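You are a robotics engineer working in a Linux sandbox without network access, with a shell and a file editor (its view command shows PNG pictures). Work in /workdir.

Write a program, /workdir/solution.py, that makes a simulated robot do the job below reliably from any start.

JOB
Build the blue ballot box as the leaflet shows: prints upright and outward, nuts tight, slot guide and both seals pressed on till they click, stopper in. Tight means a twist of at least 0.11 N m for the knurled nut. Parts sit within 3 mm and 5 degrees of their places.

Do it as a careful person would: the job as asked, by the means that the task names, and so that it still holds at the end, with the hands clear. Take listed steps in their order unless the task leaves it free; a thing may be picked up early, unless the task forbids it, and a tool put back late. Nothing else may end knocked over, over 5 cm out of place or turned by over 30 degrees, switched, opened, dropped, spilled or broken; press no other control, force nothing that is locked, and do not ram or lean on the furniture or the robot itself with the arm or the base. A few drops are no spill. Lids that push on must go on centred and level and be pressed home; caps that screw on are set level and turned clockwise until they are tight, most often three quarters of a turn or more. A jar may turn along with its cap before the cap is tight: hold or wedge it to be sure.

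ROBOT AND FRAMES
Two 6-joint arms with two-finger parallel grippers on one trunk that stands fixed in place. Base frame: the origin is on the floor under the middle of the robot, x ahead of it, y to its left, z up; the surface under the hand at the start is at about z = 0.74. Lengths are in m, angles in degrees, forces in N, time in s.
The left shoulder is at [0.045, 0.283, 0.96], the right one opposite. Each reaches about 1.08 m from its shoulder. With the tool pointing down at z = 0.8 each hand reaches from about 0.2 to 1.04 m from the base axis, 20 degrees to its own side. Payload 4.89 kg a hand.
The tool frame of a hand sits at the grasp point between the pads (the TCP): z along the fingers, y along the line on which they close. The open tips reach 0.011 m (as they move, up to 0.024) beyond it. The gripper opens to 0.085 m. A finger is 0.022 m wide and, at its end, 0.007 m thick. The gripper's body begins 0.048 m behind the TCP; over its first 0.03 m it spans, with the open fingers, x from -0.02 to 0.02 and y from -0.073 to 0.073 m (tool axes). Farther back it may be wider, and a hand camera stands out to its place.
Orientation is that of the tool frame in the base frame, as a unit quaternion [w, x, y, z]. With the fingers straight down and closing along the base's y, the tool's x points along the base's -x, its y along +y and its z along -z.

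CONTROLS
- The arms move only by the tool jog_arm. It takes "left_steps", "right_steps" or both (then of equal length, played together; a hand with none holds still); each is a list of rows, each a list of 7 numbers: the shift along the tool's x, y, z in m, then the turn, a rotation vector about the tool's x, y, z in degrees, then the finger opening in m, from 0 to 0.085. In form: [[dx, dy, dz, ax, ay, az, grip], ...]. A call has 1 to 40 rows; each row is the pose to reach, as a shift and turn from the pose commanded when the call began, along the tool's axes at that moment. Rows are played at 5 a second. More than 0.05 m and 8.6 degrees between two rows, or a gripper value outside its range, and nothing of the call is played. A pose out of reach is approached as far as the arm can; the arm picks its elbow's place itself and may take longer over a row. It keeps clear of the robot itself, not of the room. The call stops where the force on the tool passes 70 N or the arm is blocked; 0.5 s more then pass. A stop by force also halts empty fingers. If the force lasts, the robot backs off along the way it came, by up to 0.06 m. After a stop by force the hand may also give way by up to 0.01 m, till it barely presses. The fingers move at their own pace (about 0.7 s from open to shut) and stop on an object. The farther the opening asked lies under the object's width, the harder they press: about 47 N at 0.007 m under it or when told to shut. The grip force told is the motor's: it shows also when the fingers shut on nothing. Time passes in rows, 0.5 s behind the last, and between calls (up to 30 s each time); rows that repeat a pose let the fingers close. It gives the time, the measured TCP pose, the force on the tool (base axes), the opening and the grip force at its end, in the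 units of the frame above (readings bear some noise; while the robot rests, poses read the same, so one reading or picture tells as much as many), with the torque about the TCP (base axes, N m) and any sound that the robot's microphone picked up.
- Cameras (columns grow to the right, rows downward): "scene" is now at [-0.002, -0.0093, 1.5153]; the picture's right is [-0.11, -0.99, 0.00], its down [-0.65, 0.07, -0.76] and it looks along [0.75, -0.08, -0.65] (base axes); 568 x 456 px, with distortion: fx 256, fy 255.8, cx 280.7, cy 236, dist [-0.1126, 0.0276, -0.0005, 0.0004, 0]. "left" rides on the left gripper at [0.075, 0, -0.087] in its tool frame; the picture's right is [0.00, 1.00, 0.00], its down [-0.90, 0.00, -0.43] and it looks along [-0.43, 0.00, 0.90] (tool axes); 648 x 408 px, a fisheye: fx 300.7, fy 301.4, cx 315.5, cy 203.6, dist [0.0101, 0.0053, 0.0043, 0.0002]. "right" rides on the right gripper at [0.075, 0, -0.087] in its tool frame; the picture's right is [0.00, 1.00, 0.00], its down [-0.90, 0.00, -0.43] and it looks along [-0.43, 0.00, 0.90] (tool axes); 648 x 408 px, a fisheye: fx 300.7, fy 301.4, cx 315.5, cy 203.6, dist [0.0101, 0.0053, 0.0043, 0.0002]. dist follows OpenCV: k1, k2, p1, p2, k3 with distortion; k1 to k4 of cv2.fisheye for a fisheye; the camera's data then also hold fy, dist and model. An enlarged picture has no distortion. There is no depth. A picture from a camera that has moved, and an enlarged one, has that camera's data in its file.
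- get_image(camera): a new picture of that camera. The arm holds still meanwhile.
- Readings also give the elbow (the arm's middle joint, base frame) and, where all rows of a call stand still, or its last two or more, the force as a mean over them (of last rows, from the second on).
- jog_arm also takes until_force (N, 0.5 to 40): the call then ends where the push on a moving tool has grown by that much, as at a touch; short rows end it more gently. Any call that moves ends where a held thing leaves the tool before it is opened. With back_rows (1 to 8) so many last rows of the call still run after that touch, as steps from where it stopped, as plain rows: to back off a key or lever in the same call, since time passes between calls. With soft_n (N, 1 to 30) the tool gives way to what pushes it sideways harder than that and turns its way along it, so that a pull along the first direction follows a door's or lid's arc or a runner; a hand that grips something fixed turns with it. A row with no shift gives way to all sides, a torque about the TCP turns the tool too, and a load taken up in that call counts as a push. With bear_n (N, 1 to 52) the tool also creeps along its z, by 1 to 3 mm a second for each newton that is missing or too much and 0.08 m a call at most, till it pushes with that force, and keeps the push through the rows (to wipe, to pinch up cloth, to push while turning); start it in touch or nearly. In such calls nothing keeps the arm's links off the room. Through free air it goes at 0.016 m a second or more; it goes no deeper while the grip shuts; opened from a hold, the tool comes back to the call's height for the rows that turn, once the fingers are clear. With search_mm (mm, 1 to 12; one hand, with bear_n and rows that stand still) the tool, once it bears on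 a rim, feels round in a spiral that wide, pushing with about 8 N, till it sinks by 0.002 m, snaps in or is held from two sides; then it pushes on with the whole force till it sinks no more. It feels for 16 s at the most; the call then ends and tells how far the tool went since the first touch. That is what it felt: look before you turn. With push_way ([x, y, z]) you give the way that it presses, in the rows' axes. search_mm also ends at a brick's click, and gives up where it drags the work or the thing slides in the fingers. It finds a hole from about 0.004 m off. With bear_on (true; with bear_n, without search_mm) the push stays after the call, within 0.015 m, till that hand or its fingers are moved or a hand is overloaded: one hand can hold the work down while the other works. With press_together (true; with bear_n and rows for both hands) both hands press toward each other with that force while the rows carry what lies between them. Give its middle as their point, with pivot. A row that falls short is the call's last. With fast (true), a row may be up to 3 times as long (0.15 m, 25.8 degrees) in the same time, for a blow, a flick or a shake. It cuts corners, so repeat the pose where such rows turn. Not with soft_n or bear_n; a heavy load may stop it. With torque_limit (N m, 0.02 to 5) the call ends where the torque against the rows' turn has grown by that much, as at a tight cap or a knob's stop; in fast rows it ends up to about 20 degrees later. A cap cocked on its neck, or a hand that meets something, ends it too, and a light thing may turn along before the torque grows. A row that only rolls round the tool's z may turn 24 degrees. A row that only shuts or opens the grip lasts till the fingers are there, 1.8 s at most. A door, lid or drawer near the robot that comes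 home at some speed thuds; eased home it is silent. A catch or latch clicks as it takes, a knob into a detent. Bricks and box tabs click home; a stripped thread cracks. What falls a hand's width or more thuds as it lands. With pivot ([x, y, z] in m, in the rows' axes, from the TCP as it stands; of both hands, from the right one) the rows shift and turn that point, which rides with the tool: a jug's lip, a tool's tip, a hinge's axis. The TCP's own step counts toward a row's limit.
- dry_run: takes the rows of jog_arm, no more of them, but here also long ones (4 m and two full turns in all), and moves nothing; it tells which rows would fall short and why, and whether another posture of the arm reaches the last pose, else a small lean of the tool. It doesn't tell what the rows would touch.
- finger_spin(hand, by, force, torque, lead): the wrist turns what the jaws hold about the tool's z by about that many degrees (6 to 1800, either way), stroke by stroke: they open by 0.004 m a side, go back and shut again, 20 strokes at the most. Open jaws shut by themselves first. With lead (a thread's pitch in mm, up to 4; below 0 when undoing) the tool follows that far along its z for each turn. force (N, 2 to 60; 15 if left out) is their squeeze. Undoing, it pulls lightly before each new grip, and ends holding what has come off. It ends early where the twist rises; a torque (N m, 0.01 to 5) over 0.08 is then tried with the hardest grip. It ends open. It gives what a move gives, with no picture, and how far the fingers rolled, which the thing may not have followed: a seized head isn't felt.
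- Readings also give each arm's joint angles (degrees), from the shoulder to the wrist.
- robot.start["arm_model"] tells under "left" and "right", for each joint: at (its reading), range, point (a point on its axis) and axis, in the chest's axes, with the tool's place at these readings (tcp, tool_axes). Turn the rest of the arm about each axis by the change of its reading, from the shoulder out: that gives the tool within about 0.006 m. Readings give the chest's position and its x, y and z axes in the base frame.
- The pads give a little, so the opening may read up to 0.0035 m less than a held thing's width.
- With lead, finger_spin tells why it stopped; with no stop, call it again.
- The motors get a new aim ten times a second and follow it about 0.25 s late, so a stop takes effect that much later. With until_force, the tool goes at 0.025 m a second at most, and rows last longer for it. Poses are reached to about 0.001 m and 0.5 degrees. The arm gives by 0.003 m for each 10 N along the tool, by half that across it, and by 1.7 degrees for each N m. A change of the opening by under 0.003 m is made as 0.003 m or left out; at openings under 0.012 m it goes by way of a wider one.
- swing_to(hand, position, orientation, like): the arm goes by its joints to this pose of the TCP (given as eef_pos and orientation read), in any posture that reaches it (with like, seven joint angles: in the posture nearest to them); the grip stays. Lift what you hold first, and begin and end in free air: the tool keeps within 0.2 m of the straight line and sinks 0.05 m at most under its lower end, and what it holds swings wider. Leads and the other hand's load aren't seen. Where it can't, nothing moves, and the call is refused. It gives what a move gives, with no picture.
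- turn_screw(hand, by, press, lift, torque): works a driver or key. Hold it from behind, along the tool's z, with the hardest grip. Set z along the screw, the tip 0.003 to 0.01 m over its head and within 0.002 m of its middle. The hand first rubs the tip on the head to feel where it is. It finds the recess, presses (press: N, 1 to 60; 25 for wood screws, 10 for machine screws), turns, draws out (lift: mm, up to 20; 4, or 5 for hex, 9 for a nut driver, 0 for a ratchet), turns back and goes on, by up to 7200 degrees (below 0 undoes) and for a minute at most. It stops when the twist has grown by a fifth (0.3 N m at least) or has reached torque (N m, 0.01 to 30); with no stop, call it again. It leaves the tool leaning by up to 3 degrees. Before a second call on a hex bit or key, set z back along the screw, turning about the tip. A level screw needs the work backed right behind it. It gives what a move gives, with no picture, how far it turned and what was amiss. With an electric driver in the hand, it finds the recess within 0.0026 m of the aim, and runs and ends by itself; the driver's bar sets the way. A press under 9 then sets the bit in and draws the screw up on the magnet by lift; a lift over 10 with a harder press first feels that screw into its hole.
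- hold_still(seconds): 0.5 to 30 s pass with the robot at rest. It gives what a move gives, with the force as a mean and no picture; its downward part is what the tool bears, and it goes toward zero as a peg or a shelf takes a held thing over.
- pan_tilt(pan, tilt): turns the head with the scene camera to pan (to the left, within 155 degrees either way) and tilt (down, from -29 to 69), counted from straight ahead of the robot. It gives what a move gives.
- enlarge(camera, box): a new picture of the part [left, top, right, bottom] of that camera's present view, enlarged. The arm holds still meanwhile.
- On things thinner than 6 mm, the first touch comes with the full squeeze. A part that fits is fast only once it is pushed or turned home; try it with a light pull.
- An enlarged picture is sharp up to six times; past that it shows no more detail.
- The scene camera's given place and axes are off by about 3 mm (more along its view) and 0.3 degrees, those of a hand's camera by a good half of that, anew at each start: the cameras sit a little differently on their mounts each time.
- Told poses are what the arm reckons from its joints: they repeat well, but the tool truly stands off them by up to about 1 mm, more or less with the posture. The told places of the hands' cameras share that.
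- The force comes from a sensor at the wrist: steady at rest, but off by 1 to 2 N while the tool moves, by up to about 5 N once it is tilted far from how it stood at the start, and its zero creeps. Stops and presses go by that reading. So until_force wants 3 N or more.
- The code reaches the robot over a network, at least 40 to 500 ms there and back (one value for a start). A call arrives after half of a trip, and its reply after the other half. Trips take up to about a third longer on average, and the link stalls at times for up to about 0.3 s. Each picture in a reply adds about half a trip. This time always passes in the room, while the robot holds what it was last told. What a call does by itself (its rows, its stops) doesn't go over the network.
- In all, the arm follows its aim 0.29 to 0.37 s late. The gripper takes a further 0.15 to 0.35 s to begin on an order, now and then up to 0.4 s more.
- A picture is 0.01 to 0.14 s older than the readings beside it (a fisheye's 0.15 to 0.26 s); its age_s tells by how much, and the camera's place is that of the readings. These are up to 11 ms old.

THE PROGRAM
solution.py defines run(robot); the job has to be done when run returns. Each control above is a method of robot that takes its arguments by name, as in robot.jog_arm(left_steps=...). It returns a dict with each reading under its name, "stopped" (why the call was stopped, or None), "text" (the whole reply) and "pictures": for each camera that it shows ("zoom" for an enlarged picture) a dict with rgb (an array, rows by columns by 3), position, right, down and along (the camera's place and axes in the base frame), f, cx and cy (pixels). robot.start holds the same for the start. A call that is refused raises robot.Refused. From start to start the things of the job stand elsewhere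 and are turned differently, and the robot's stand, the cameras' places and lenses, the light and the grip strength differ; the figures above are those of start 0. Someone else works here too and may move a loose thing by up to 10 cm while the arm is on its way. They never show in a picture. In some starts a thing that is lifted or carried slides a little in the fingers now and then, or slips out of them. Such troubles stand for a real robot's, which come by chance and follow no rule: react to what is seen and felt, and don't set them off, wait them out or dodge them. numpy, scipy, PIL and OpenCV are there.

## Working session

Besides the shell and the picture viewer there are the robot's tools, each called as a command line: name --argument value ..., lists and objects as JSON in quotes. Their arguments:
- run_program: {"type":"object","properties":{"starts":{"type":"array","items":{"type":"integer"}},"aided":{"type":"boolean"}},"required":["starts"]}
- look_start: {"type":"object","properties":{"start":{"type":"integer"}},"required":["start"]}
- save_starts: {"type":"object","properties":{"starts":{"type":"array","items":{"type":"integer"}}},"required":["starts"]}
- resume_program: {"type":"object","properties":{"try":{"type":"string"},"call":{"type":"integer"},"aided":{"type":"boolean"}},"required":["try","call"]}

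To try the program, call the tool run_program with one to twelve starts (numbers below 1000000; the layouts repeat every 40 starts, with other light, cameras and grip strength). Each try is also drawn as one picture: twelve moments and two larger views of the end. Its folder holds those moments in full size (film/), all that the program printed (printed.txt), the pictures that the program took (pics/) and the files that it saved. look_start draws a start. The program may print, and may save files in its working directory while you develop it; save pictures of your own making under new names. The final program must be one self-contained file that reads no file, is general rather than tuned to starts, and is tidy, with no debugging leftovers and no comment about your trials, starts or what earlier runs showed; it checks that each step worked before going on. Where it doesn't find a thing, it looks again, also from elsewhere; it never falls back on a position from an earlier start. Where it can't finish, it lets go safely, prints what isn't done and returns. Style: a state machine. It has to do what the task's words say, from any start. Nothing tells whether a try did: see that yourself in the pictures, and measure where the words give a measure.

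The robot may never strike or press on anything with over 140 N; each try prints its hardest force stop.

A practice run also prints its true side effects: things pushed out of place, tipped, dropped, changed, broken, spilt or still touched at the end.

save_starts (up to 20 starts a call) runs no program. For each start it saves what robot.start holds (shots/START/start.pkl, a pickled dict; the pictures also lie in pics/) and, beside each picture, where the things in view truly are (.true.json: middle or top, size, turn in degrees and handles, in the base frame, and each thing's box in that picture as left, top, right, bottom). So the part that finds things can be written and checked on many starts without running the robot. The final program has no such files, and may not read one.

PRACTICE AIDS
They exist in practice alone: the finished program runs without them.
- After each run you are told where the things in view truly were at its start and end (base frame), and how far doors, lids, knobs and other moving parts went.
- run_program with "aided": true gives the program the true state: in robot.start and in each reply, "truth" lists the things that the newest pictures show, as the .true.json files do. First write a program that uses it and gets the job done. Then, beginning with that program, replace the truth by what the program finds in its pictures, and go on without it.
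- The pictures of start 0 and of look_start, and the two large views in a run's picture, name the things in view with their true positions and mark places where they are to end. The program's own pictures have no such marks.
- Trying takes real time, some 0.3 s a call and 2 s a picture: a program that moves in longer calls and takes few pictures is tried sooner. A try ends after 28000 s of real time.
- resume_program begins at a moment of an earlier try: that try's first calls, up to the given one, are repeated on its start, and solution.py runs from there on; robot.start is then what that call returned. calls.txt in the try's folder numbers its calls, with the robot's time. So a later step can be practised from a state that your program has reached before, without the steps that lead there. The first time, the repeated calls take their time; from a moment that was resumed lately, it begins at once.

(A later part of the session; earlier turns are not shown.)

```bash
cd /workdir; cat dev/p5_arm.py dev/p2_shapes.py
```

```text
# ---------------------------------------------------------------- the arms

UPPER_ARM, FOREARM, WRIST_LINK, WRIST_SIDE, HAND_LONG = 0.425, 0.392, 0.1, 0.134, 0.242
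WIDE, BERTH = 0.085, 0.035
WRIST = Shape([block(38, 38, (-290, -190))])
TABLE_TOP = Shape([block((-2, 1000), 1500, (-300, 0))])


class Trouble(Exception):
    """A step didn't work out; missed is the thing that wasn't where it should be, if any."""

    def __init__(self, text, missed=None):
        super().__init__(text)
        self.missed = missed


class Hopeless(Trouble):
    """A trouble that no further try would mend."""


def rod_box(a, b, radius):
    along = unit(b - a)
    flat = unit(np.cross(UP, along))
    return np.concatenate([(a + b) / 2, [norm(b - a) / 2 + radius, radius, radius], along, flat, np.cross(along, flat)])


class Arm:
    """One arm with its gripper and camera."""

    def __init__(self, robot, name):
        self.robot, self.name = robot, name
        start = robot.start
        self.side = 1 if name == "left" else -1
        self.shoulder = np.add(start["chest position"], start["arm_model"][name]["point"][0])
        self.lens = start["pictures"][name]
        self.load, self.hold = None, None
        self.heard, self.table = [], TABLE_TOP.boxes(at(MAP_CORNER[0], 0, TABLE))
        self.read(start)
        self.aim = self.pose
        self.mount = inv(self.pose) @ camera_of(self.lens)
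        self.mount_error, self.trust = np.eye(4), 0.0
        self.grip = WIDE

    def read(self, reply):
        w, x, y, z = reply[self.name + "_orientation"]
        self.pose = at(*reply[self.name + "_eef_pos"])
        self.pose[:3, :3] = Rotation.from_quat([x, y, z, w]).as_matrix()
        self.gap = reply[self.name + "_finger_gap"]
        self.heard += [line for line in reply.get("text", "").splitlines() if line.startswith("heard")]
        if self.load:
            self.load.pose = self.pose @ self.hold
        return reply

    def wrist(self, position, z):
        """The wrist's centre, the way of the link that leads to it, and the arm plane's normal."""
        centre = position - HAND_LONG * z
        x, y = (centre - self.shoulder)[:2]
        heading = np.arctan2(y, x) + self.side * np.arcsin(min(1.0, WRIST_SIDE / np.hypot(x, y)))
        normal = np.array([-np.sin(heading), np.cos(heading), 0.0])
        return centre, unit(np.cross(z, normal)), normal

    def twist(self, T):
        """The angle of the last joint at that pose."""
        link = self.wrist(T[:3, 3], T[:3, 2])[1]
        return np.degrees(np.arctan2(-link @ T[:3, 1], -link @ T[:3, 0]))

    def tool(self, position, z, twist):
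        link = self.wrist(position, z)[1]
        T = at(*position)
        T[:3, :3] = np.stack([-link, np.cross(link, z), z], 1)
        return T @ rz(-twist)

    def slack(self, T):
        """How much farther the arm could stretch at that pose."""
        centre, link, normal = self.wrist(T[:3, 3], T[:3, 2])
        return UPPER_ARM + FOREARM - norm(np.cross(centre - WRIST_LINK * link - self.shoulder, normal))

    def links(self, T):
        """Boxes round the upper arm, the forearm and the wrist at that pose."""
        centre, link, normal = self.wrist(T[:3, 3], T[:3, 2])
        knee = centre - WRIST_LINK * link
        inward = -self.side * WRIST_SIDE * normal
        end = knee - inward
        span = min(norm(end - self.shoulder), UPPER_ARM + FOREARM)
        way = unit(end - self.shoulder)
        along = (UPPER_ARM ** 2 - FOREARM ** 2 + span ** 2) / (2 * span)
        elbow = self.shoulder + along * way + np.sqrt(max(0.0, UPPER_ARM ** 2 - along ** 2)) * np.cross(way, normal)
        return np.array([rod_box(self.shoulder + inward, elbow + inward, 0.055), rod_box(elbow, end, 0.045),
                         rod_box(end, knee, 0.05), rod_box(knee, centre, 0.05)])

    def body(self, T, gap):
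        """Boxes round the arm's end, the hand and what it holds at that pose."""
        load = [self.load.shape.boxes(T @ self.hold)] if self.load else []
        return np.vstack([self.links(T), hand_shape(gap).boxes(T)] + load)

    def strain(self, poses, gap, obstacles):
        """How awkward these poses are for the hand; infinite where it can't take them."""
        slack = min(self.slack(T) for T in poses)
        twist = max(abs(self.twist(T)) for T in poses) if slack > 4 * MM else np.inf
        if twist > 172:
            return np.inf
        hand = [hand_shape(gap).boxes(T) for T in poses]
        fingers = np.vstack([boxes[:4] for boxes in hand])
        rest = np.vstack([boxes[4:] for boxes in hand] + [self.links(T) for T in poses])
        cost = twist / 400 + max(0, 1 - slack / 0.025)
        for boxes, least, ample in ((fingers, MM, 8 * MM), (rest, 5 * MM, 14 * MM)):
            room = clearance(boxes, obstacles)
            if room < least or clearance(boxes, self.table) < least:
                return np.inf
            cost += 2 * max(0, 1 - room / ample)
        return cost

    def space(self, T, berth=BERTH):
        """Boxes that the other arm has to keep out of while this one is at that pose."""
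        wrist = np.vstack([self.links(T), WRIST.boxes(T)])
        wrist[:, 3:6] += berth
        return np.vstack([wrist, self.body(T, self.gap)])

    def within_reach(self, T):
        """The pose, drawn toward the shoulder as far as the reach asks."""
        while self.slack(T) < 3 * MM:
            T = at(*unit((self.shoulder - T[:3, 3]) * [1, 1, 0]) * 4 * MM) @ T
        return T

    def line(self, a, b, step=0.04):
        """Poses from a to b along a straight line, with the last joint turning within its range."""
        ta, tb = self.twist(a), self.twist(b)
        for count in itertools.count(int(max(apart(a, b) / step, angle_between(a, b) / 8)) + 1):
            poses = [self.tool(a[:3, 3] + s * (b - a)[:3, 3], unit(a[:3, 2] + s * (b - a)[:3, 2]), ta + s * (tb - ta))
                     for s in np.arange(1, count + 1) / count]
            if count > 80 or max(map(angle_between, [a] + poses, poses)) < 8:
                return poses

    def play(self, poses, **options):
        """Moves through these poses; gives the last reply."""
        for first in range(0, len(poses), 20):
            batch = poses[first:first + 20]
            steps = [inv(self.aim) @ T for T in batch]
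            rows = [[*map(float, T[:3, 3]), *map(float, rotvec_of(T)), float(self.grip)] for T in steps]
            reply = self.read(self.robot.jog_arm(**{self.name + "_steps": rows}, **options))
            if "hand out of reach" in reply["text"]:
                self.aim = self.pose
                raise Trouble(f"the {self.name} hand can't get there")
            self.aim = self.pose if reply["stopped"] else batch[-1]
            if reply["stopped"]:
                break
        return reply

    def route(self, goal, obstacles):
        """The stops of the lowest free way to the goal: straight, or up, over and down; None if there is none."""
        gap, obstacles = self.gap if self.load else max(self.gap, self.grip), np.vstack([obstacles, self.table])

        def room(T):
            return clearance(self.body(T, gap), obstacles)

        def free(a, b, margin):
            return all(room(self.within_reach(T)) > margin for T in self.line(a, b, 0.025))

        start = self.aim
        if room(goal) < -2 * MM:
            return None
        if free(start, goal, 12 * MM):
            return [goal]
        for height in np.arange(min(start[2, 3], goal[2, 3]), 1.2, 0.02):
            a, b = (self.within_reach(at(z=max(0.0, height - T[2, 3])) @ T) for T in (start, goal))
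            if (min(room(a), room(b)) > 20 * MM and free(a, b, 20 * MM)
                    and all(free(T, up, min(room(T), 8 * MM) - 4 * MM) for T, up in ((start, a), (goal, b)))):
                return [a, b, goal]
        return None

    def travel(self, stops):
        path, last = [], self.aim
        for stop in stops:
            if apart(last, stop) > MM or angle_between(last, stop) > 0.5:
                path += [self.within_reach(T) for T in self.line(last, stop)] + [stop]
            last = stop
        self.arrive(path + [last])

    def shift(self, goal, step=0.02):
        """A short straight move in free air."""
        self.arrive(self.line(self.aim, goal, step) + [goal] * 2)

    def arrive(self, path):
        stopped = self.play(path)["stopped"]
        if not stopped and apart(self.pose, self.aim) > 2.5 * MM:
            self.aim = self.pose
            stopped = self.play(self.line(self.aim, path[-1]) + path[-1:])["stopped"]
        self.check_load()
        if stopped or apart(self.pose, path[-1]) > 6 * MM:
            raise Trouble(f"the {self.name} hand was held up on its way")

    def fingers(self, grip):
        self.grip = grip
        self.play([self.aim] * 2)

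    def grips(self, width):
        """Whether the fingers have stopped on something of about that width."""
        return max(0.5 * width, width - 4 * MM) < self.gap < width + 3 * MM

    def clicked(self):
        """Whether a catch was heard to take, and not to let go since."""
        sounds = [word for line in self.heard for word in line.replace(",", " ").split() if word in ("snap", "click", "pop")]
        return bool(sounds) and sounds[-1] != "pop"

    def check_load(self):
        if self.load and not self.grips(self.load.width):
            lost, self.load = self.load, None
            lost.haunts = [haunt for haunt in lost.haunts if norm((haunt[0] - lost.pose)[:2, 3]) < 0.1]
            raise Trouble(f"the {lost.kind} has left the fingers", lost)

    def sink(self, depths, force):
        """Goes straight down by these depths till it meets that force; tells if it did."""
        met = self.play([at(z=-depth) @ self.aim for depth in depths], until_force=force)["stopped"]
        self.check_load()
        return bool(met)

    def drag(self, poses, force):
        """Moves through the places of these poses while the fingertips press down with that force."""
        for first in range(1, len(poses), 6):
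            stops = [self.aim] + [at(z=(self.aim - T)[2, 3]) @ T for T in poses[first:first + 6]]
            path = [self.aim] * 3 + [T for a, b in zip(stops, stops[1:]) for T in self.line(a, b, 0.007)]
            stopped, self.aim = self.play(path, bear_n=force)["stopped"], self.pose
            if stopped:
                break

    def roll(self, angle, sinking=0.0, **options):
        """Turns the hand about its own axis; tells if it was stopped."""
        steps = np.linspace(0, 1, int(abs(angle) / 23) + 2)
        return bool(self.play([self.aim @ at(z=sinking * s) @ rz(angle * s) for s in steps], **options)["stopped"])

    def view(self, points, margin=12):
        """An enlarged picture of the region where these points lie."""
        local = apply(inv(self.pose @ self.mount), points)
        angle = np.arctan2(norm(local[:, :2]), local[:, 2])
        uv = unit(local[:, :2]) * angle[:, None] * self.lens["f"] + [self.lens["cx"], self.lens["cy"]]
        size = np.array(self.lens["rgb"].shape[1::-1])
        low, high = np.clip(uv.min(0) - margin, 0, size), np.clip(uv.max(0) + margin, 0, size)
        half = np.clip((high - low).max() / 2, 54, size.min() / 2)
        middle = np.clip((low + high) / 2, half, size - half)
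        box = [int(v) for v in (*(middle - half), *(middle + half))]
        picture = self.robot.enlarge(camera=self.name, box=box)["pictures"]["zoom"]
        view = View(picture, self.pose @ self.mount_error @ inv(self.pose) @ camera_of(picture))
        view.screens = [(hand_shape(self.gap), self.pose)]
        return view

    def sighting(self, point, distance, yaw, tilt):
        """The pose from which the camera has that point just above its fingers."""
        T = pointing(yaw, tilt)
        return at(*(point - apply(T @ self.mount @ rx(9), [0, 0, distance]))) @ T

    def calibrate(self):
        """Finds how the camera truly sits from where the open fingers show."""
        pads = Shape([], [apply(inv(self.mount), line) for line in pad_outlines(self.gap)])
        camera = self.pose @ self.mount
        view = self.view(apply(camera, pads.points))
        view.screens = []
        seen, share = locate([view], pads, camera, [2 * MM, 2 * MM, 3.5 * MM, 0.15, 0.15, 0.15], tries=8)
        if share > self.trust:
            self.mount_error, self.trust = self.mount @ inv(seen) @ self.pose @ self.mount_error, share


# ---------------------------------------------------------------- the parts, in mm from their feet

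FLOOR, RIM, POST_HIGH, PANEL_HIGH, PLATE, SLOT_Y = 10.0, 16.0, 110.0, 109.0, 4.0, -32.0
SIGNS = [(1, 1), (-1, 1), (-1, -1), (1, -1)]
CORNERS = [(90 * i, 65 * j) for i, j in SIGNS]
PEGS = [-84, -28, 28, 84]
ROD_TIPS = [152.4, 137.5, 152.4, 137.5]


def rod(corner, foot):
    tip = ROD_TIPS[corner]
    return lathe([(2.5, foot), (2.5, tip - 1.4), (1.5, tip)], *CORNERS[corner], sides=16)


def post_block(i, j):
    rings = [(2.15, 11, 0), (2.15, 11, POST_HIGH - 2), (3.35, 10, POST_HIGH)]
    return Solid(np.vstack([rectangle((a * i, b * i), (a * j, b * j), z) for a, b, z in rings]))


def panel(half):
    rim = [(half - 2.6, 0), (half, 2.6), (half, PANEL_HIGH - 2.6), (half - 2.6, PANEL_HIGH)]
    return Shape([Solid(np.array([(i * x, y, z) for x, z in rim for i in (-1, 1) for y in (-1.5, 1.5)]) * MM)])


def handle():
    bar = apply(at(0, 14 * MM, 34.8 * MM) @ ry(90), lathe([(4.5, -32), (4.5, 32)], sides=16).points)
    return [Solid(bar)] + [lathe([(4.5, PLATE), (4.5, 30)], x, 14, sides=16) for x in (-40, 40)]


RODS = [rod(k, RIM) for k in range(4)]
WALLS = [wall for s in (-1, 1) for wall in (block((101.7 * s, 105.6 * s), 80.6, (0, RIM)),
                                            block(105.6, (76.7 * s, 80.6 * s), (0, RIM)))]
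BASE = Shape([block(105.6, 80.6, (0, RIM))] + RODS, [rectangle(101.7, 76.7, RIM)],
             [block(105.6, 80.6, (0, FLOOR))] + WALLS + RODS)
FINISHED = Shape([block(111, 86, (0, 162))])
POST = Shape([post_block(i, j) for i, j in SIGNS] + [lathe([(6, 0), (6, POST_HIGH)])],
             [circle(3, 0), circle(3, POST_HIGH)], [block(11, 11, (0, POST_HIGH))])
WINDOW, PRINTED = panel(58), panel(83)
TOP = Shape([block(105.5, 80.5, (0, PLATE))] + handle(),
            [circle(3.15, PLATE, x, y) for x, y in CORNERS] + [rectangle(51.2, (SLOT_Y - 8, SLOT_Y + 8), PLATE)],
            [block(105.5, 80.5, (0, PLATE)), block(45, (9, 19), (PLATE, 39.5))])
NUT = Shape([lathe([(9.75, 4.45), (9.75, 13.3), (9.05, 14.05)]), lathe([(7.05, 0), (7.05, 4.45)])],
            [circle(3.2, 0), circle(2.85, 14.05)])
KNURLED = Shape(NUT.solids, NUT.lines + list(np.stack([circle(9.8, z, sides=16)[1:] for z in (5.2, 13)], 1)))
SEAL = Shape([lathe([(8, 0), (8, 15.05), (6, 17.1)])], [circle(2.9, 0)])
GUIDE = Shape([block(55, 14, (7, 19)), block(50.3, 7.4, (0, 7))], [rectangle(45, 4, 19)])
STOPPER = Shape([block(50, 9, (10, 13.2)), block(16.8, 5.8, (13.2, 28), sharp=False), block(44.2, 3.5, (0, 10))])
HOLDER = Shape([block(110, 30, (0, 10))] + [block((x - 3, x + 3), 3, (10, 42), sharp=False) for x in PEGS])
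RACK = Shape([block(75, 75, (0, 8)), block((30, 50), 75, (8, 29)), block((-50, -30), 75, (8, 29))])
STAND = Shape([block(55, 20, (0, 5)), block(54, 12, (5, 17))], [rectangle(46, 4.3, 17)])


def finger_tip(gap):
    """How far the tips reach beyond the grasp point at that opening."""
    return -0.0323 + np.sqrt(0.05715 ** 2 - (gap / 2 - 0.005) ** 2)


def pad_outlines(gap):
    """The edges of both pads that stand out against the table in the hand's own picture."""
    y, z = gap / 2 / MM, finger_tip(gap) / MM
    ends = [[(-10.7, y, z - 34), (-10.7, y, z - 4)], [(-7, y, z), (7, y, z)],
            [(11.3, y + 1, z - 1.15), (11.3, y + 5.5, z - 1.15)], [(11.3, y + 6.4, z - 4), (11.3, y + 6.4, z - 11)]]
    return [np.array(line) * [MM, s * MM, MM] for line in ends for s in (-1, 1)]


@functools.lru_cache(None)
def hand_at(opening):
    """The hand at that opening in mm; its first four boxes are the fingers."""
    y, z = opening / 2, finger_tip(opening * MM) / MM
    pairs = [(11, y, y + 6.5, z - 38, z), (8, y + 6, y + 14, z - 43, z - 4.5),
             (16, y + 1, y + 33, z - 58, z - 41), (20, 4 + y / 2, max(67, y + 33), -95, z - 56)]
    seen = [block(x, (s * inner, s * outer), (back, front)) for x, inner, outer, back, front in pairs for s in (-1, 1)]
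    seen += [block(20, 42, (-100, -47))]
    behind = [block(38, 38, (-290, -100)), block((30, 98), 17, (-118, -80)), block((-56, -30), 17, (-120, -82))]
    return Shape(seen, bulk=seen + behind)


def hand_shape(gap):
    return hand_at(round(gap / MM))
```

```bash
cd /workdir; ls runs | tail -30; cat dev/tr.sh; cat dev/tx.py | head -30; cat dev/lv.py; cat dev/lf.py; cat dev/debug.py; cat dev/resume.sh
```

```text
034_start2032
034_start2033
034_start2034
034_start2035
034_start2037
034_start2038
035_start3000
035_start3001
035_start3002
035_start3003
035_start3004
035_start3005
035_start3006
035_start3007
035_start3008
035_start3009
035_start3010
035_start3011
036_start3012
036_start3013
036_start3014
036_start3015
036_start3016
036_start3017
036_start3019
036_start3020
036_start3021
036_start3022
036_start3036
036_start3039
#!/bin/sh
# usage: tr.sh run_start from to [keep settle]
awk -v a=${2:-0} -v b=${3:-99999} '{ if ($1+0==$1 && $1!="") n=$1; if (n>=a && n<=b) print }' /workdir/runs/$1*/trace.txt | sed -e 's/stopped in row \([0-9]*\) ([a-z]* hand): the force on the tool changed.*as far[a-z ]*/touch row \1 /' -e 's/  */ /g' -e 's/\[ /[/g' | grep -v "${4:-settle}" | cut -c1-190
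import sys,re
run,a,b=sys.argv[1],int(sys.argv[2]),int(sys.argv[3]); h=sys.argv[4] if len(sys.argv)>4 else 'right'
T=open(f'/workdir/runs/{run}/texts.txt').read()
for m in re.finditer(r'(?ms)^(\d+) (\w+) (\{.*?\})\n(.*?)(?=^\d+ \w+ \{|\Z)',T):
    n=int(m[1])
    if a<=n<=b:
        if m[2]=='enlarge': print(n,'picture'); continue
        t=m[4]; g=lambda k:(re.search(k+r': (.*)',t) or [0,''])[1]
        odd=[l[:90] for l in t.splitlines() if l.startswith(('heard','stopped','row','note'))]
        print(n,re.sub(r"[' ]|_steps",'',m[3])[:100],'t',g('clock'),g(h+'_eef_pos'),'F',g(h+'_contact_force'),'M',g(h+'_wrist_torque'),'gap',g(h+'_finger_gap'),g(h+'_grasp_force'),*odd)
exec(open('/workdir/dev/layouts.py').read())
import functools
@functools.lru_cache(8)
def log_of(run): return load(run)
def case(run,i,k=0):
    e=log_of(run)[i]; f=e['fits'][k]; v=view_of(e); v.camera=f['camera']
    shape=Shape([Solid(p,s) for p,s in zip(f['solids'],f.get('sharp',[True]*99))],f['lines']); screens=[(SHAPES[n],T) for n,T in f['screens']]
    return v,shape,f,screens
def overlay(v,shape,poses,screens,gain=1.4,size=None,crop=False):
    im=np.clip(v.rgb[...,::-1]*gain,0,255).astype(np.uint8); uvs=[]
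    for T,col in zip(poses,[(0,255,0),(0,0,255),(255,255,0)]):
        if T is None: continue
        uv=v.project(apply(T,outline(v,shape,T,screens,6)[0])); uvs.append(uv)
        for u,w in uv: cv2.circle(im,(int(u*16),int(w*16)),16,col,-1,cv2.LINE_AA,4)
    if crop:
        a=np.vstack(uvs); o=np.maximum(a.min(0)-25,0).astype(int); h=(a.max(0)+25).astype(int); im=im[o[1]:h[1],o[0]:h[0]]
    if size: s=size/max(im.shape[:2]); im=cv2.resize(im,None,fx=s,fy=s,interpolation=cv2.INTER_AREA if s<1 else cv2.INTER_CUBIC)
    return im
def tile(ims,cols,name='/tmp/m.png',labels=None):
    h=max(i.shape[0] for i in ims); w=max(i.shape[1] for i in ims); rows=-(-len(ims)//cols); out=np.zeros((h*rows,w*cols,3),np.uint8)
    for k,im in enumerate(ims):
        y,x=h*(k//cols),w*(k%cols); out[y:y+im.shape[0],x:x+im.shape[1]]=im
        if labels: cv2.putText(out,labels[k],(x+4,y+18),0,0.6,(0,255,255),2)
    cv2.imwrite(name,out)
def diff(A, B): return '%s %s' % (np.round((A - B)[:3, 3] * 1000, 1), np.round(rotvec_of(A @ inv(B)), 1))
if __name__=='__main__' and len(sys.argv)>1 and sys.argv[0].endswith('lv.py'):
    ims=[];lab=[]
    for a in sys.argv[1:]:
        run,i,*k=a.split(':'); e=log_of(run)[int(i)]
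        if not e['fits'] or k==['r']: im=np.clip(view_of(e).rgb[...,::-1]*1.4,0,255).astype(np.uint8); ims.append(cv2.resize(im,(600,600*im.shape[0]//im.shape[1])))
        else:
            v,shape,f,scr=case(run,int(i),int(k[0]) if k else 0); ims.append(overlay(v,shape,[f['seen'],f['prior']],scr,size=600))
        lab.append(a[-12:])
    tile(ims,min(3,len(ims)),labels=lab)
import zlib
def job_at(run,call=None,robot=None):
    C=load(run,'cp.pkl'); n=max(k for k in C if call is None or k<=call); S=pickle.loads(zlib.decompress(C[n]))
    class R:
        start=start_of(int(run.split('start')[1])); Refused=ValueError
    job=Job(robot or R); b=job.bench; b.__dict__.update(S['bench'],things=[]); th=lambda i: None if i is None else b.things[i]
    for d in S['things']: t=b.add(d['kind'],d['pose']); t.__dict__.update(d,shape=t.shape)
    for t in b.things: t.carrier,t.haunts=th(t.carrier),[(p,th(c)) for p,c in t.haunts]
    for a,d in zip((job.builder.right,job.builder.left),S['arms']): a.__dict__.update(d,robot=robot,load=th(d['load']))
    for s,d in zip(job.seats,S['seats']): s.__dict__.update(done=d['done'],part=th(d['part']))
    job.state=State[S['state']]; return job
def survey_views(run): return [view_of(e) for i,e in enumerate(log_of(run)[:12]) if i not in (0,5)]
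# usage: lf.py RUN:view[:k] ... -> /tmp/m.png ; draws the find_fallen results on their views
exec(open('/workdir/dev/lv.py').read())
def fcase(run, i, k=0):
    L = log_of(run); f = L[i]['fallen'][k]; views = []
    for j, scr in zip(f['views'], f['screens']):
        v = view_of(L[j]); v.screens = [(hand_at(g), T) for g, T in scr if g is not None]; views.append(v)
    b = Bench(); b.edge = f['edge']
    for kind, T in f['things']: b.add(kind, T)
    return f, views, b
if __name__ == '__main__' and sys.argv[0].endswith('lf.py'):
    ims, lab = [], []
    for a in sys.argv[1:]:
        run, i, *k = a.split(':'); f, views, b = fcase(run, int(i), int(k[0]) if k else 0)
        for j, v in zip(f['views'], views):
            ims.append(overlay(v, SHAPES[f['kind']], [f['pose']], [], size=400)); lab.append('%s v%d %.2f' % (run[-3:], j, f['weight']))
    tile(ims, min(4, len(ims)), labels=lab)


# ---- development only
import pickle, time, zlib, base64, traceback
np.set_printoptions(precision=4, suppress=True, linewidth=200)
LOG, TRACE, SPY, T0 = [], [], [], time.time()
def note(*a): TRACE.append('%4d %6.1f ' % (SPY[0].n, SPY[0].clock) + ' '.join(map(str, a)))
def say(*a): note(*a); print(TRACE[-1], flush=True)
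def show(T): return '%.4f %.4f %.4f yaw %.2f lean %.2f' % (*T[:3, 3], yaw_of(T), lean_of(T))
def diff(A, B): return '%s %s' % (np.round((A - B)[:3, 3] * 1000, 1), np.round(rotvec_of(A @ inv(B)), 1))
def name_of(shape): return next((k for k, s in SHAPES.items() if s is shape), 'other')
class Spy:
    def __init__(s, robot): s.r, s.n, s.Refused, s.start, s.texts, s.clock = robot, 0, robot.Refused, robot.start, [], 0.0
    def __getattr__(s, name):
        def call(**k):
            r = getattr(s.r, name)(**k); s.n += 1; s.last = r; s.clock = r.get('clock', s.clock)
            s.texts.append('%d %s %s\n%s\n' % (s.n, name, {a: (len(b), np.round(b[-1], 4).tolist()) if a.endswith('steps') else b for a, b in k.items()}, r['text']))
            odd = [l for l in r['text'].splitlines() if l.startswith(('heard', 'stopped'))]
            h = 'left' if 'left_steps' in k else 'right'
            if odd: note('     !', h, '; '.join(o.replace('stopped in ', '').replace('the force on the tool changed by as much as was asked', 'touch').split(';')[0] for o in odd)[:110], np.round(r[h + '_contact_force'], 1), 'z %.4f' % r[h + '_eef_pos'][2], 'gap', r[h + '_finger_gap'])
            return r
        return call
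_view = Arm.view
def _logged(self, points, *a, **k):
    v = _view(self, points, *a, **k); v.index = len(LOG)
    LOG.append(dict(n=SPY[0].n, hand=self.name, tool=self.pose.copy(), gap=self.gap, camera=v.camera.copy(), fix=self.mount_error.copy(), fits=[],
                    f=v.f, cx=v.centre[0], cy=v.centre[1], jpg=cv2.imencode('.png', v.rgb.astype(np.uint8))[1]))
    return v
Arm.view = _logged
_fit_near = fit_near
def fit_near(view, shape, pose, spreads, screens):
    shares = []
    global locate
    _locate = locate
    def locate(*a, **k):
        r = _locate(*a, **k); shares.append(r); return r
    try: seen = _fit_near(view, shape, pose, spreads, screens)
    finally: locate = _locate
    LOG[view.index]['fits'].append(dict(solids=[s.points for s in shape.solids], sharp=[s.sharp for s in shape.solids], lines=shape.lines, prior=pose, spreads=spreads, fits=shares, seen=seen, camera=view.camera.copy(),
                                        screens=[(name_of(s), T) for s, T in screens]))
    note('   see v%d' % view.index, name_of(shape), [round(s, 2) for _, s in shares], diff(seen, pose) if seen is not None else 'NONE')
    return seen
def traced(cls, name, before=None, after=None):
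    f = getattr(cls, name)
    def g(s, *a, **k):
        if before: note(' ', name, before(s, *a, **k))
        r = f(s, *a, **k)
        if after: note(' ', name, '->', after(s, r, *a, **k))
        return r
    setattr(cls, name, g)
traced(Builder, 'stand_by', lambda s, arm, t, g: '%s %s at %s tilt %d spare %d' % (arm.name, t.kind, show(t.pose), lean_of(t.pose @ g.pose @ DOWN), g.spare * 1000))
traced(Builder, 'pinch', None, lambda s, r, arm, t, g: 'gap %.4f' % arm.gap)
traced(Builder, 'tow', lambda s, t: show(t.pose))
traced(Builder, 'present', None, lambda s, r: '%.4f %s' % (r, show(s.left.load.pose)))
traced(Builder, 'slide', lambda s, arm, t, goal: '%s %s' % (t.kind, diff(goal, t.pose)), lambda s, r, arm, t, goal: diff(t.pose, goal))
traced(Builder, 'set_down', lambda s, arm, pose, *a: show(pose))
traced(Builder, 'settle', None, lambda s, r, arm, pose: diff(arm.load.pose, pose))
traced(Builder, 'insert', None, lambda s, r, arm, seat, pose: diff(arm.load.pose, pose))
traced(Builder, 'screw_down', None, lambda s, r, seat: show(seat.part.pose))
traced(Builder, 'press_home', lambda s, seat: s.right.heard, lambda s, r, seat: s.right.heard)
traced(Crew, 'search', lambda s, kind: kind)
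traced(Crew, 'hunt', lambda s, kind, near, *a: '%s %s' % (kind, near), lambda s, r, *a: show(r.pose))
traced(Crew, 'inspect', lambda s, kind, pose, *a: '%s %s' % (kind, show(pose)), lambda s, r, *a: r and show(r.pose))
traced(Builder, 'put_aside', lambda s, t, avoid: '%s %s' % (t.kind, show(t.pose)))
_find_fallen = Bench.find_fallen
def _logged_fallen(s, kind, views, hints=(), mirages=()):
    t0 = time.process_time(); pose, w = _find_fallen(s, kind, views, hints, mirages)
    note('   fallen', kind, ['v%d' % v.index for v in views], 'hints %d' % len(hints), '%.2f' % w, pose is not None and show(pose), 'cpu %.1f' % (time.process_time() - t0))
    LOG[views[0].index].setdefault('fallen', []).append(dict(kind=kind, views=[v.index for v in views], hints=list(hints), mirages=list(mirages), pose=pose, weight=w, edge=s.edge, things=[(t.kind, t.pose.copy()) for t in s.things],
        screens=[[(next((k for k in range(90) if hand_at(k) is sh), None), T) for sh, T in v.screens] for v in views]))
    return pose, w
Bench.find_fallen = _logged_fallen
traced(Crew, 'find_again', lambda s, t: t.kind)
traced(Arm, 'calibrate', None, lambda s, r: '%s %.2f %s' % (s.name, s.trust, diff(s.mount_error, np.eye(4))))
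traced(Bench, 'survey', None, lambda s, r, views: 'edge %.3f missing %s\n' % (s.edge, s.missing()) + '\n'.join('      %s %s' % (t.kind, show(t.pose)) for t in s.things))
def checkpoint(job, spy):
    b = job.bench; T = b.things; ix = lambda t: T.index(t) if t in T else None
    S = dict(n=spy.n, bench=dict(b.__dict__, things=None), things=[dict(t.__dict__, shape=None, carrier=ix(t.carrier), haunts=[(p, ix(c)) for p, c in t.haunts]) for t in T],
             arms=[dict(a.__dict__, robot=None, load=ix(a.load), lens=dict(a.lens, rgb=np.zeros(a.lens['rgb'].shape, np.uint8))) for a in (job.builder.right, job.builder.left)],
             seats=[dict(s.__dict__, part=ix(s.part)) for s in job.seats], state=job.state.name, interrupted=job.interrupted.name,
             trouble=(str(job.trouble), ix(getattr(job.trouble, 'missed', None))))
    return zlib.compress(pickle.dumps(S))
def restore(job, blob, spy):
    S = pickle.loads(zlib.decompress(base64.b64decode(blob))); b = job.bench; b.__dict__.update(S['bench'], things=[]); spy.n = S['n']
    th = lambda i: None if i is None else b.things[i]
    for d in S['things']:
        t = b.add(d['kind'], d['pose']); t.__dict__.update(d, shape=t.shape)
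    for t in b.things: t.carrier, t.haunts = th(t.carrier), [(p, th(c)) for p, c in t.haunts]
    for a, d in zip((job.builder.right, job.builder.left), S['arms']): a.__dict__.update(d, robot=spy, load=th(d['load']))
    job.builder.left.table = job.builder.right.table = TABLE_TOP.boxes(at(b.edge, 0, TABLE))
    for s, d in zip(job.seats, S['seats']): s.__dict__.update({k: v for k, v in d.items() if k in ('done', 'strokes')}, part=th(d['part']))
    job.state, job.interrupted, job.trouble = State[S['state']], State[S['interrupted']], Trouble(S['trouble'][0], th(S['trouble'][1]))
RESUME, STOP_AT = None, None
def run(robot):
    spy = Spy(robot); SPY[:] = [spy]; CP = {}
    if RESUME:
        class Stub: start = dict(robot.start, arm_model={h: dict(point=[[0, 0, 0]]) for h in ('left', 'right')}, pictures={h: dict(position=[0, 0, 0], right=[1, 0, 0], down=[0, 1, 0], along=[0, 0, 1]) for h in ('left', 'right')}, **{'chest position': [0, 0, 0]})
        for h in ('left', 'right'): Stub.start.update({h + '_orientation': [1, 0, 0, 0], h + '_eef_pos': [0, 0, 0], h + '_finger_gap': 0, h + '_contact_force': [0, 0, 0]})
        spy.start = Stub.start
    job = Job(spy)
    if RESUME: restore(job, RESUME, spy)
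    try:
        last = None
        while job.state is not State.END and job.state.name != STOP_AT:
            CP[spy.n] = checkpoint(job, spy)
            note('==', job.state.name, 'wall %d cpu %d' % (time.time() - T0, time.process_time()))
            before = job.trouble
            job.state = job.step()
            if job.trouble is not before: note('TROUBLE', job.trouble, '|', ' < '.join(f.name for f in traceback.extract_tb(job.trouble.__traceback__)[::-1] if f.name != 'g'))
        CP[spy.n] = checkpoint(job, spy)
        say('end wall %d cpu %d' % (time.time() - T0, time.process_time()))
    except Exception:
        traceback.print_exc(); note(traceback.format_exc())
    finally:
        [pickle.dump(LOG[k:k + 30], open('log%02d.pkl' % (k // 30), 'wb')) for k in range(0, len(LOG), 30)]; pickle.dump(CP, open('cp.pkl', 'wb'))
        open('trace.txt', 'w').write('\n'.join(TRACE) + '\n'); open('texts.txt', 'w').write('\n'.join(spy.texts))
#!/bin/sh
# usage: resume.sh run call [STOP_STATE] -> builds solution.py with that checkpoint
cd /workdir; dev/build.sh dev/debug.py
python3 - "$1" "$2" "$3" >> solution.py <<'P'
import sys,glob,pickle,base64
C=pickle.load(open(glob.glob('runs/%s*/cp.pkl'%sys.argv[1])[0],'rb'))
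print("RESUME = '%s'"%base64.b64encode(C[int(sys.argv[2])]).decode()); print("STOP_AT = %r"%(sys.argv[3] or None))
P
```

```bash
cd /workdir; cat dev/p3_vision.py
```

```text
# ---------------------------------------------------------------- pictures

def camera_of(picture):
    T = at(*picture["position"])
    axes = np.stack([picture[k] for k in ("right", "down", "along")], 1)
    T[:3, :3] = Rotation.from_matrix(axes).as_matrix()
    return T


class View:
    """An enlarged picture, with the camera's pose and what may hide things in it."""

    def __init__(self, picture, camera):
        self.rgb = picture["rgb"].astype(np.float32)
        self.smooth = cv2.GaussianBlur(self.rgb, (0, 0), 0.8)
        self.f = picture["f"]
        self.centre = np.array([picture["cx"], picture["cy"]])
        self.size = np.array(self.rgb.shape[1::-1])
        self.camera = camera
        self.screens, self.fields = [], {}
        self.heeded = np.ones(self.rgb.shape[:2], np.float32)
        grain = (self.rgb - self.smooth)[::3, ::3]
        self.faint = max(0.9, 0.6 * float(np.median(norm(grain))))

    @property
    def eye(self):
        return self.camera[:3, 3]

    def project(self, points):
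        local = (points - self.eye) @ self.camera[:3, :3]
        return local[..., :2] / np.maximum(local[..., 2:], 1e-3) * self.f + self.centre

    def inside(self, uv, border=0):
        return ((uv >= border) & (uv <= self.size - 1 - border)).all(-1)

    def on_level(self, uv, z):
        """Where the sight lines through these pixels meet the height z."""
        flat = (np.asarray(uv, float) - self.centre) / self.f
        rays = np.concatenate([flat, np.ones_like(flat[..., :1])], -1) @ self.camera[:3, :3].T
        return self.eye + rays * (z - self.eye[2]) / rays[..., 2:]

    def pixel(self, point):
        """The size of a pixel at that point."""
        return float((point - self.eye) @ self.camera[:3, 2]) / self.f

    def edge_field(self, blur):
        """Strength and direction of the edges, as a doubled angle, spread over blur pixels."""
        if 0 not in self.fields:
            gx = cv2.Sobel(self.smooth, cv2.CV_32F, 1, 0) / 8
            gy = cv2.Sobel(self.smooth, cv2.CV_32F, 0, 1) / 8
            xx, yy, xy = (gx * gx).sum(2), (gy * gy).sum(2), (gx * gy).sum(2)
            self.fields[0] = np.dstack([xx - yy, 2 * xy]) / (xx + yy + (3 * self.faint) ** 2)[..., None]
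        blur = max(1, round(blur))
        if blur not in self.fields:
            self.fields[blur] = cv2.GaussianBlur(self.fields[0], (0, 0), blur)
        return self.fields[blur]

    def silhouette(self, solids, pose):
        drawn = np.zeros(self.rgb.shape[:2], np.uint8)
        for solid in solids:
            uv = self.project(apply(pose, solid.points)).clip(-3e4, 3e4)
            cv2.fillConvexPoly(drawn, cv2.convexHull(np.int32(uv.round())), 1)
        return drawn

    def unexplained(self, slabs, bodies, edge, back):
        """Where the picture shows neither the table's edge, nor what is behind back, nor the slabs' rims, nor the bodies."""
        v, u = np.indices(self.rgb.shape[:2])
        ahead = self.on_level(np.dstack([u, v]), TABLE)[..., 0]
        known = np.uint8((np.abs(ahead - edge) < 4 * MM) | (ahead > back))
        layers = [(*item, True) for item in slabs] + [(*item, False) for item in bodies + self.screens]
        for shape, pose, slab in sorted(layers, key=lambda layer: apply(layer[1], layer[0].points)[:, 2].max()):
            known[self.silhouette(shape.solids, pose) > 0] = not slab
            if slab:
                u, v = np.int32(self.project(apply(pose, outline(self, shape, pose, (), 2.0)[0]))).T
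                known[v, u] = 1
        return cv2.distanceTransform(1 - known, cv2.DIST_L2, 3) > 5

    def only(self, heeded):
        """A copy that is blind to edges outside this mask."""
        blank = copy.copy(self)
        blank.heeded = np.float32(heeded)
        blank.screens, blank.fields = [], {0: self.edge_field(1) * blank.heeded[..., None]}
        return blank


def hidden(points, eye, screens, grow=0.0):
    """Which points are hidden from the eye by these pairs of shape and pose."""
    out = np.zeros(len(points), bool)
    for shape, pose in screens:
        local = apply(inv(pose), points), apply(inv(pose), eye)
        for solid in shape.solids:
            out |= solid.hides(*local, grow)
    return out


def sample(image, uv):
    """The image's values at pixel places given as rows by columns by 2."""
    batches = np.split(uv.astype(np.float32), range(30000, len(uv), 30000))
    return np.concatenate([cv2.remap(image, batch[..., 0], batch[..., 1], cv2.INTER_LINEAR) for batch in batches])


def outline(view, shape, pose, screens, spacing=5.0):
    """Points and directions along the shape's visible edges, in its own frame."""
    eye = apply(inv(pose), view.eye)
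    pieces = [s.edges(eye) for s in shape.solids if s.sharp] + [(line[:-1], line[1:]) for line in shape.lines]
    a, b = (np.vstack(p) for p in zip(*pieces))
    length = norm(view.project(apply(pose, a)) - view.project(apply(pose, b))).clip(0, 3000)
    ends = np.cumsum(length)
    marks = np.arange(spacing / 2, ends[-1], spacing)
    k = np.searchsorted(ends, marks)
    points = b[k] - (b - a)[k] * ((ends[k] - marks) / length[k])[:, None]
    ways = unit(b - a)[k]
    keep = view.inside(view.project(apply(pose, points)), 4)
    points, ways = points[keep], ways[keep]
    placed = apply(pose, points)
    keep = ~hidden(placed, view.eye, [(shape, pose)], -0.05 * MM)
    keep &= ~hidden(placed, view.eye, view.screens + list(screens), 0.7 * MM)
    return points[keep], ways[keep]


def across(view, pose, points, ways):
    """Pixel places of edge points, and the directions across the edges there."""
    uv = view.project(apply(pose, points))
    along = unit(view.project(apply(pose, points + ways * 1e-4)) - uv)
    return uv, along[:, ::-1] * [1, -1]


def edge_offsets(view, uv, normals, reach):
    """How far along each normal the likeliest edge lies; nan where there is none."""
    steps = np.arange(-np.ceil(reach) - 2, np.ceil(reach) + 2.1, 0.5)
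    line = uv[:, None] + normals[:, None] * steps[:, None]
    side = (normals[:, ::-1] * [1, -1])[:, None]
    profile = sum(sample(view.smooth, line + side * k) for k in (-2, -1, 0, 1, 2)) / 5
    slope = norm(profile[:, 4:] - profile[:, :-4]) / 2
    slope[~view.inside(line[:, 2:-2], 3) | (sample(view.heeded, line[:, 2:-2]) < 0.5)] = 0
    before, here, after = slope[:, :-2], slope[:, 1:-1], slope[:, 2:]
    steps = steps[3:-3]
    peak = (here >= before) & (here > after) & (here > view.faint) & (before * after > 0)
    merit = peak * np.sqrt(here) * np.exp(-(steps / reach) ** 2)
    rows, k = np.arange(len(uv)), merit.argmax(1)
    bend = (before - 2 * here + after)[rows, k]
    fine = 0.25 * (before - after)[rows, k] / np.minimum(bend, -1e-6)
    return np.where(peak[rows, k], steps[k] + fine, np.nan)


def refine(views, shape, pose, spread, screens=(), reach=6.0, prior=None):
    """Fits the shape's pose to the edges; also gives the share of its edges that were seen.

    spread tells how far the pose may be from the prior, along and about the shape's axes.
    """
    prior = pose if prior is None else prior
    spread = np.asarray(spread, float)
    probes = np.array([nudge(s) for s in np.diag([1e-5] * 3 + [5e-3] * 3)])
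    share, expected = 0.0, sum(len(outline(view, shape, prior, screens)[0]) for view in views)
    for span in (reach, reach, 0.7 * reach, 0.5 * reach, 2.5, 2.0, 2.0):
        span = max(span, 2.0)
        found, total = [], 0
        for view in views:
            points, ways = outline(view, shape, pose, screens)
            if len(points):
                uv, normals = across(view, pose, points, ways)
                offset = edge_offsets(view, uv, normals, span)
                ok = np.isfinite(offset)
                found.append((view, points[ok], normals[ok], uv[ok] + normals[ok] * offset[ok, None]))
                total += len(points)
        if sum(len(f[1]) for f in found) < 8:
            return pose, 0.0

        def misses(T):
            return np.concatenate([((v.project(apply(T, p)) - goal) * n).sum(1) for v, p, n, goal in found])

        for _ in range(3):
            miss = misses(pose)
            slope = np.stack([(misses(pose @ P) - miss) for P in probes], 1) / ([1e-5] * 3 + [5e-3] * 3)
            weight = 1 / (1 + (miss / (0.3 * span)) ** 2) ** 2 * min(1.0, 150 / len(miss))
            off = inv(prior) @ pose
            drift = np.concatenate([off[:3, 3], rotvec_of(off)]) / spread
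            J = slope * spread
            step = np.linalg.solve(J.T @ (J * weight[:, None]) + np.eye(6), -J.T @ (weight * miss) - drift)
            pose = pose @ nudge(step * spread)
        share = float((np.abs(misses(pose)) < 1.0).sum()) / max(total, 0.8 * expected, 30)
    return pose, share


def rank(view, shape, poses, screens, blur, count=250):
    """Scores poses that are much like the middle one by how well the edges follow the shape at so many points."""
    points, ways = outline(view, shape, poses[len(poses) // 2], screens)
    if not len(points):
        return np.zeros(len(poses))
    pick = np.linspace(0, len(points) - 1, min(len(points), count)).astype(int)
    points, ways = points[pick], ways[pick]
    turn, shift = poses[:, :3, :3].transpose(0, 2, 1), poses[:, None, :3, 3]
    uv = view.project(points @ turn + shift)
    u, v = np.moveaxis(unit(view.project((points + ways * 1e-4) @ turn + shift) - uv), -1, 0)
    field = sample(view.edge_field(blur), uv)
    return (field[..., 0] * (v * v - u * u) - field[..., 1] * 2 * u * v).mean(1)


def likeliest(view, shape, pose, spread, screens, tries):
    """The best places on a grid within twice the spread of that pose, and its pitch in pixels."""
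    points = outline(view, shape, pose, screens)[0]
    if not len(points):
        return [], 0.0
    uv = view.project(apply(pose, points))
    travel = np.array([np.percentile(norm(view.project(apply(pose @ nudge(2 * s), points)) - uv), 80)
                       for s in np.diag(spread)])
    pitch = 2.5
    while np.prod(2 * np.round(travel / pitch) + 1) > 5000:
        pitch *= 1.1
    counts = np.round(travel / pitch).astype(int)
    cells = np.array(list(itertools.product(*[range(-n, n + 1) for n in counts])))
    poses = pose @ nudges(cells * 2 * spread / np.maximum(counts, 1))
    score = rank(view, shape, poses, screens, pitch / 2)
    best = []
    while len(best) < tries and np.isfinite(score.max()):
        best.append(poses[score.argmax()])
        score[np.abs(cells - cells[score.argmax()]).max(1) < 2] = -np.inf
    return best, pitch


def anneal(views, shape, pose, spread, blur):
    """Searches at random round the pose, narrowing round by round on what agrees best with all the views."""
    random, middle, best = np.random.default_rng(0), at(*shape.middle), pose[None]
    for scale in 0.72 ** np.arange(8):
        steps = nudges(random.normal(size=(1000, 6)) * spread * scale)
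        poses = np.insert(best[random.integers(len(best), size=1000)] @ middle @ steps @ inv(middle), 500, best[0], 0)
        scores = sum(rank(view, shape, poses, (), blur * max(scale, 0.3), 100) for view in views)
        best = poses[np.argsort(-scores)[:30]]
    return best[0]


def locate(views, shape, pose, spread, screens=(), tries=4):
    """Searches for the shape within twice the spread of that pose, and fits it."""
    spread = np.asarray(spread, float)
    best = pose, 0.0
    for free in (np.ones(6), [1, 1, 0, 0, 0, 0], [1, 0, 1, 0, 0, 0]):
        starts, pitch = likeliest(views[0], shape, best[0], spread * free, screens, tries)
        fits = [refine(views, shape, T, spread, screens, 1.2 * pitch, pose) for T in starts]
        best, tries = max([best] + fits, key=lambda fit: fit[1]), 1
    return best
```

```bash
cd /workdir; grep -n "TROUBLE" runs/036_start3016/trace.txt | head; grep -n "TROUBLE" runs/036_start3013/trace.txt | head -12; grep -n "TROUBLE" runs/036_start3022/trace.txt | head -12;  grep -n "TROUBLE" runs/036_start3012/trace.txt | head -12; grep -n "TROUBLE" runs/036_start3036/trace.txt | head -12
```

```text
236: 410  983.8 TROUBLE the nut isn't between the fingers | screw_down < fit_next < step
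295: 543 1801.0 TROUBLE no nut is to be seen | hunt < find_again < recover < step
242: 426 1155.2 TROUBLE the seal has left the fingers | check_load < arrive < travel < go < align < fit < fit_next < step
254: 436 1173.3 TROUBLE no hand can get at the seal | put_aside < fetch < fit < fit_next < step
265: 449 1243.3 TROUBLE no hand can get at the seal | put_aside < fetch < fit < fit_next < step
276: 459 1278.3 TROUBLE no hand can get at the seal | put_aside < fetch < fit < fit_next < step
287: 471 1344.7 TROUBLE no hand can get at the seal | put_aside < fetch < fit < fit_next < step
298: 482 1385.1 TROUBLE no hand can get at the seal | put_aside < fetch < fit < fit_next < step
309: 495 1457.8 TROUBLE no hand can get at the seal | put_aside < fetch < fit < fit_next < step
320: 505 1492.2 TROUBLE no hand can get at the seal | put_aside < fetch < fit < fit_next < step
148: 215  507.1 TROUBLE the fingers missed the top | close_on < lift < pick < fetch < fit < fit_next < step
194: 296  754.2 TROUBLE the nut has left the fingers | check_load < arrive < travel < go < align < fit < fit_next < step
215: 334  979.6 TROUBLE the right hand has no free way | go < close_looks < inspect < hunt < find_again < recover < step
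330: 576 2160.3 TROUBLE no nut is to be seen | hunt < fetch < fit < fit_next < step
213: 362  890.9 TROUBLE no hand can get at the nut | put_aside < fetch < fit < fit_next < step
333: 580 1826.1 TROUBLE the right hand was held up on its way | arrive < shift < press_home < fit_next < step
158: 241  593.0 TROUBLE the top has left the fingers | check_load < arrive < travel < go < align < fit < fit_next < step
184: 276  703.0 TROUBLE the nut has left the fingers | check_load < arrive < travel < go < align < fit < fit_next < step
341: 567 1514.6 TROUBLE the stopper has left the fingers | check_load < arrive < shift < lift < put_aside < fetch < fit < fit_next < step
365: 601 1611.8 TROUBLE the stopper has left the fingers | check_load < arrive < travel < go < align < fit < fit_next < step
389: 638 1752.1 TROUBLE the stopper has left the fingers | check_load < arrive < travel < go < align < fit < fit_next < step
```

```bash
cd /workdir; dev/tr.sh 036_start3016 385 412; python3 dev/tx.py 036_start3016 398 410; echo; dev/tr.sh 036_start3016 330 384 | tail -32
```

```text
 386 942.0 ! right stopped: the twist at the wrist rose to the torque asked for [-0.2 0.7 -0.2] z 0.8923 gap 0.0304
 388 945.3 screw_down -> 0.7257 -0.2810 0.8631 yaw -10.68 lean 0.00
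 388 945.3 == NUTS wall 1730 cpu 185
 388 945.3 stand_by right nut at 0.7006 -0.1868 0.7400 yaw -0.00 lean 0.01 tilt 29 spare 14
 390 949.0 see v104 nut [0.87] [0.6 0.6 -0.9] [-0. 0.1 0. ]
 392 955.0 pinch -> gap 0.0184
 395 960.3 see v105 top [0.85] [-0.2 -1.2 -0.9] [0.1 0. -0.5]
 396 960.3 see v106 other [0.95] [0.5 0. 0.3] [-0.1 0. -0. ]
 397 960.3 see v107 other [0.94] [-1.4 0.4 -0.2] [-0. -0. 0.]
 403 972.1 insert -> [1. 0.4 3.8] [-0.1 -0.1 0. ]
 406 975.8 see v108 nut [0.61, 0.61] [-0.5 0.5 -0.5] [-0. 0. -0.]
 410 983.8 see v109 nut [0.39, 0.39] NONE
 410 983.8 TROUBLE the nut isn't between the fingers | screw_down < fit_next < step
 410 983.8 == RECOVER wall 1789 cpu 191
 412 988.9 find_again nut
398 {right:(5,[0.0106,-0.0017,0.0162,0.1711,-0.023,0.4708,0.0])} t 963.9 [0.8798, -0.1281, 0.9105] F [1.6, 0.8, -0.9] M [-0.09, 0.14, -0.08] gap 0.0184 46.8
399 {right:(2,[-0.0001,0.0003,0.0003,0.0,0.0,0.0,0.0])} t 965.0 [0.8812, -0.1275, 0.9101] F [1.3, 1.2, -0.8] M [-0.15, 0.1, -0.12] gap 0.0184 46.4
400 {right:(2,[0.0005,-0.0003,-0.0004,0.0,0.0,0.0,0.0])} t 966.0 [0.88, -0.1283, 0.9104] F [0.8, 1.1, -0.8] M [-0.13, 0.05, -0.12] gap 0.0184 46.8
401 {right:(2,[0.0,0.0004,0.0001,0.0,0.0,0.0,0.0])} t 967.0 [0.8802, -0.1274, 0.91] F [1.2, 0.8, -0.8] M [-0.11, 0.09, -0.09] gap 0.0184 46.9
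402 {right:(12,[0.0048,-0.0,0.0083,0.0,0.0,0.0,0.0]),until_force:10} t 970.0 [0.8812, -0.1277, 0.9011] F [4.9, 0.4, 0.9] M [-0.14, 0.05, -0.1] gap 0.0184 46.2
403 {right:(7,[0.0035,-0.0,0.0061,0.0,0.0,0.0,0.0]),until_force:12} t 972.1 [0.881, -0.1274, 0.8975] F [4.0, 0.3, 6.1] M [-0.19, 0.09, -0.09] gap 0.0184 46.5
404 {right:(2,[0.0,0.0,0.0,0.0,0.0,0.0,0.0264])} t 974.0 [0.881, -0.1274, 0.8975] F [1.0, 1.1, -0.6] M [-0.14, 0.06, -0.1] gap 0.0264 0.0
405 {right:(6,[-0.0,0.0,-0.07,0.0,0.0,0.0,0.0264])} t 975.8 [0.8459, -0.1207, 0.9544] F [1.0, 0.9, -0.9] M [-0.11, 0.03, -0.1] gap 0.0264 0.1
406 picture
407 {right:(6,[-0.0255,0.0001,0.04,0.453,29.9134,1.6262,0.028])} t 979.1 [0.8872, -0.1289, 0.9321] F [0.2, 0.7, -0.9] M [-0.09, 0.04, -0.01] gap 0.0264 0.0
408 {right:(8,[0.0,0.0,0.035,0.0,0.0,0.0,0.028]),until_force:6} t 981.3 [0.8871, -0.1291, 0.8976] F [0.1, 0.5, -0.3] M [-0.07, 0.0, 0.0] gap 0.0264 0.0
409 {right:(9,[0.0,0.0,0.0,0.0,0.0,176.3903,0.028])} t 983.8 [0.8865, -0.1288, 0.8962] F [-0.1, 0.5, -0.6] M [-0.08, -0.01, -0.01] gap 0.0264 0.0
410 picture

 330 772.6 see v88 nut [0.74, 0.75] [-1. -1.1 -0.8] [-0. -0. -0.]
 333 782.9 see v89 nut [0.7, 0.71] [-0.2 -0.4 -1.1] [-0. -0. -0.]
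 335 790.7 ! right row 15 (right hand): the torque grew by the amount asked [0. -0.6 0.2] z 0.8910 gap 0.0192
 337 794.6 see v90 nut [0.69, 0.69] [-1.1 -0.9 -0.3] [0. 0. 0.]
 339 810.4 ! right stopped: the twist at the wrist rose to the torque asked for [-0.4 0. -0.3] z 0.8910 gap 0.0295
 341 813.6 screw_down -> 0.8546 -0.3057 0.8629 yaw 35.75 lean 0.00
 341 813.6 == NUTS wall 1487 cpu 164
 341 813.6 stand_by right nut at 0.6874 -0.2857 0.7399 yaw 0.00 lean 0.01 tilt 29 spare 14
 343 817.8 see v91 nut [0.85] [0.7 -0.4 -0.9] [-0. 0.1 -0. ]
 345 823.9 pinch -> gap 0.0196
 348 828.4 see v92 top [0.72, 0.76] [-2.5 -1.3 -0.3] [-0. -0. -1.4]
 350 830.7 see v93 other [] [0.5 0. -0.1] [-0.6 0.2 0. ]
 351 830.7 see v94 other [1.0] [-0.6 0.5 -0.1] [0. -0. -0.]
 355 839.1 insert -> [0.4 -0.2 3.4] [-0. 0. 0.3]
 358 842.7 see v95 nut [0.75, 0.8] [-0.4 0.1 -0.8] [-0. 0.1 0. ]
 362 850.9 see v96 nut [0.81, 0.81] [-0.2 -0.3 -1. ] [-0. -0. 0.]
 366 863.2 see v97 nut [0.8, 0.8] [-0.4 -0.1 -1. ] [-0. -0. 0.]
 369 873.5 see v98 nut [0.82, 0.82] [0.6 -0.1 -0.8] [-0. -0. 0.]
 372 884.1 see v99 nut [0.81, 0.81] [-0.1 -0.2 -0.5] [0. -0. 0.]
 375 894.8 see v100 nut [0.81, 0.81] [-0.2 -0.5 -0.8] [-0. -0. 0.]
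 378 905.3 see v101 nut [0.8, 0.8] [-0. -0. -0.6] [-0. -0. -0.]
 381 915.6 see v102 nut [0.8, 0.8] [-0.3 -0.1 -0.6] [-0. -0. 0.]
 382 921.8 ! right row 15 (right hand): the torque grew by the amount asked [-0.7 0.3 -0.1] z 0.8916 gap 0.0187
 384 925.6 see v103 nut [0.81, 0.8] [0.1 0.2 -0.6] [-0. -0. -0.]
```

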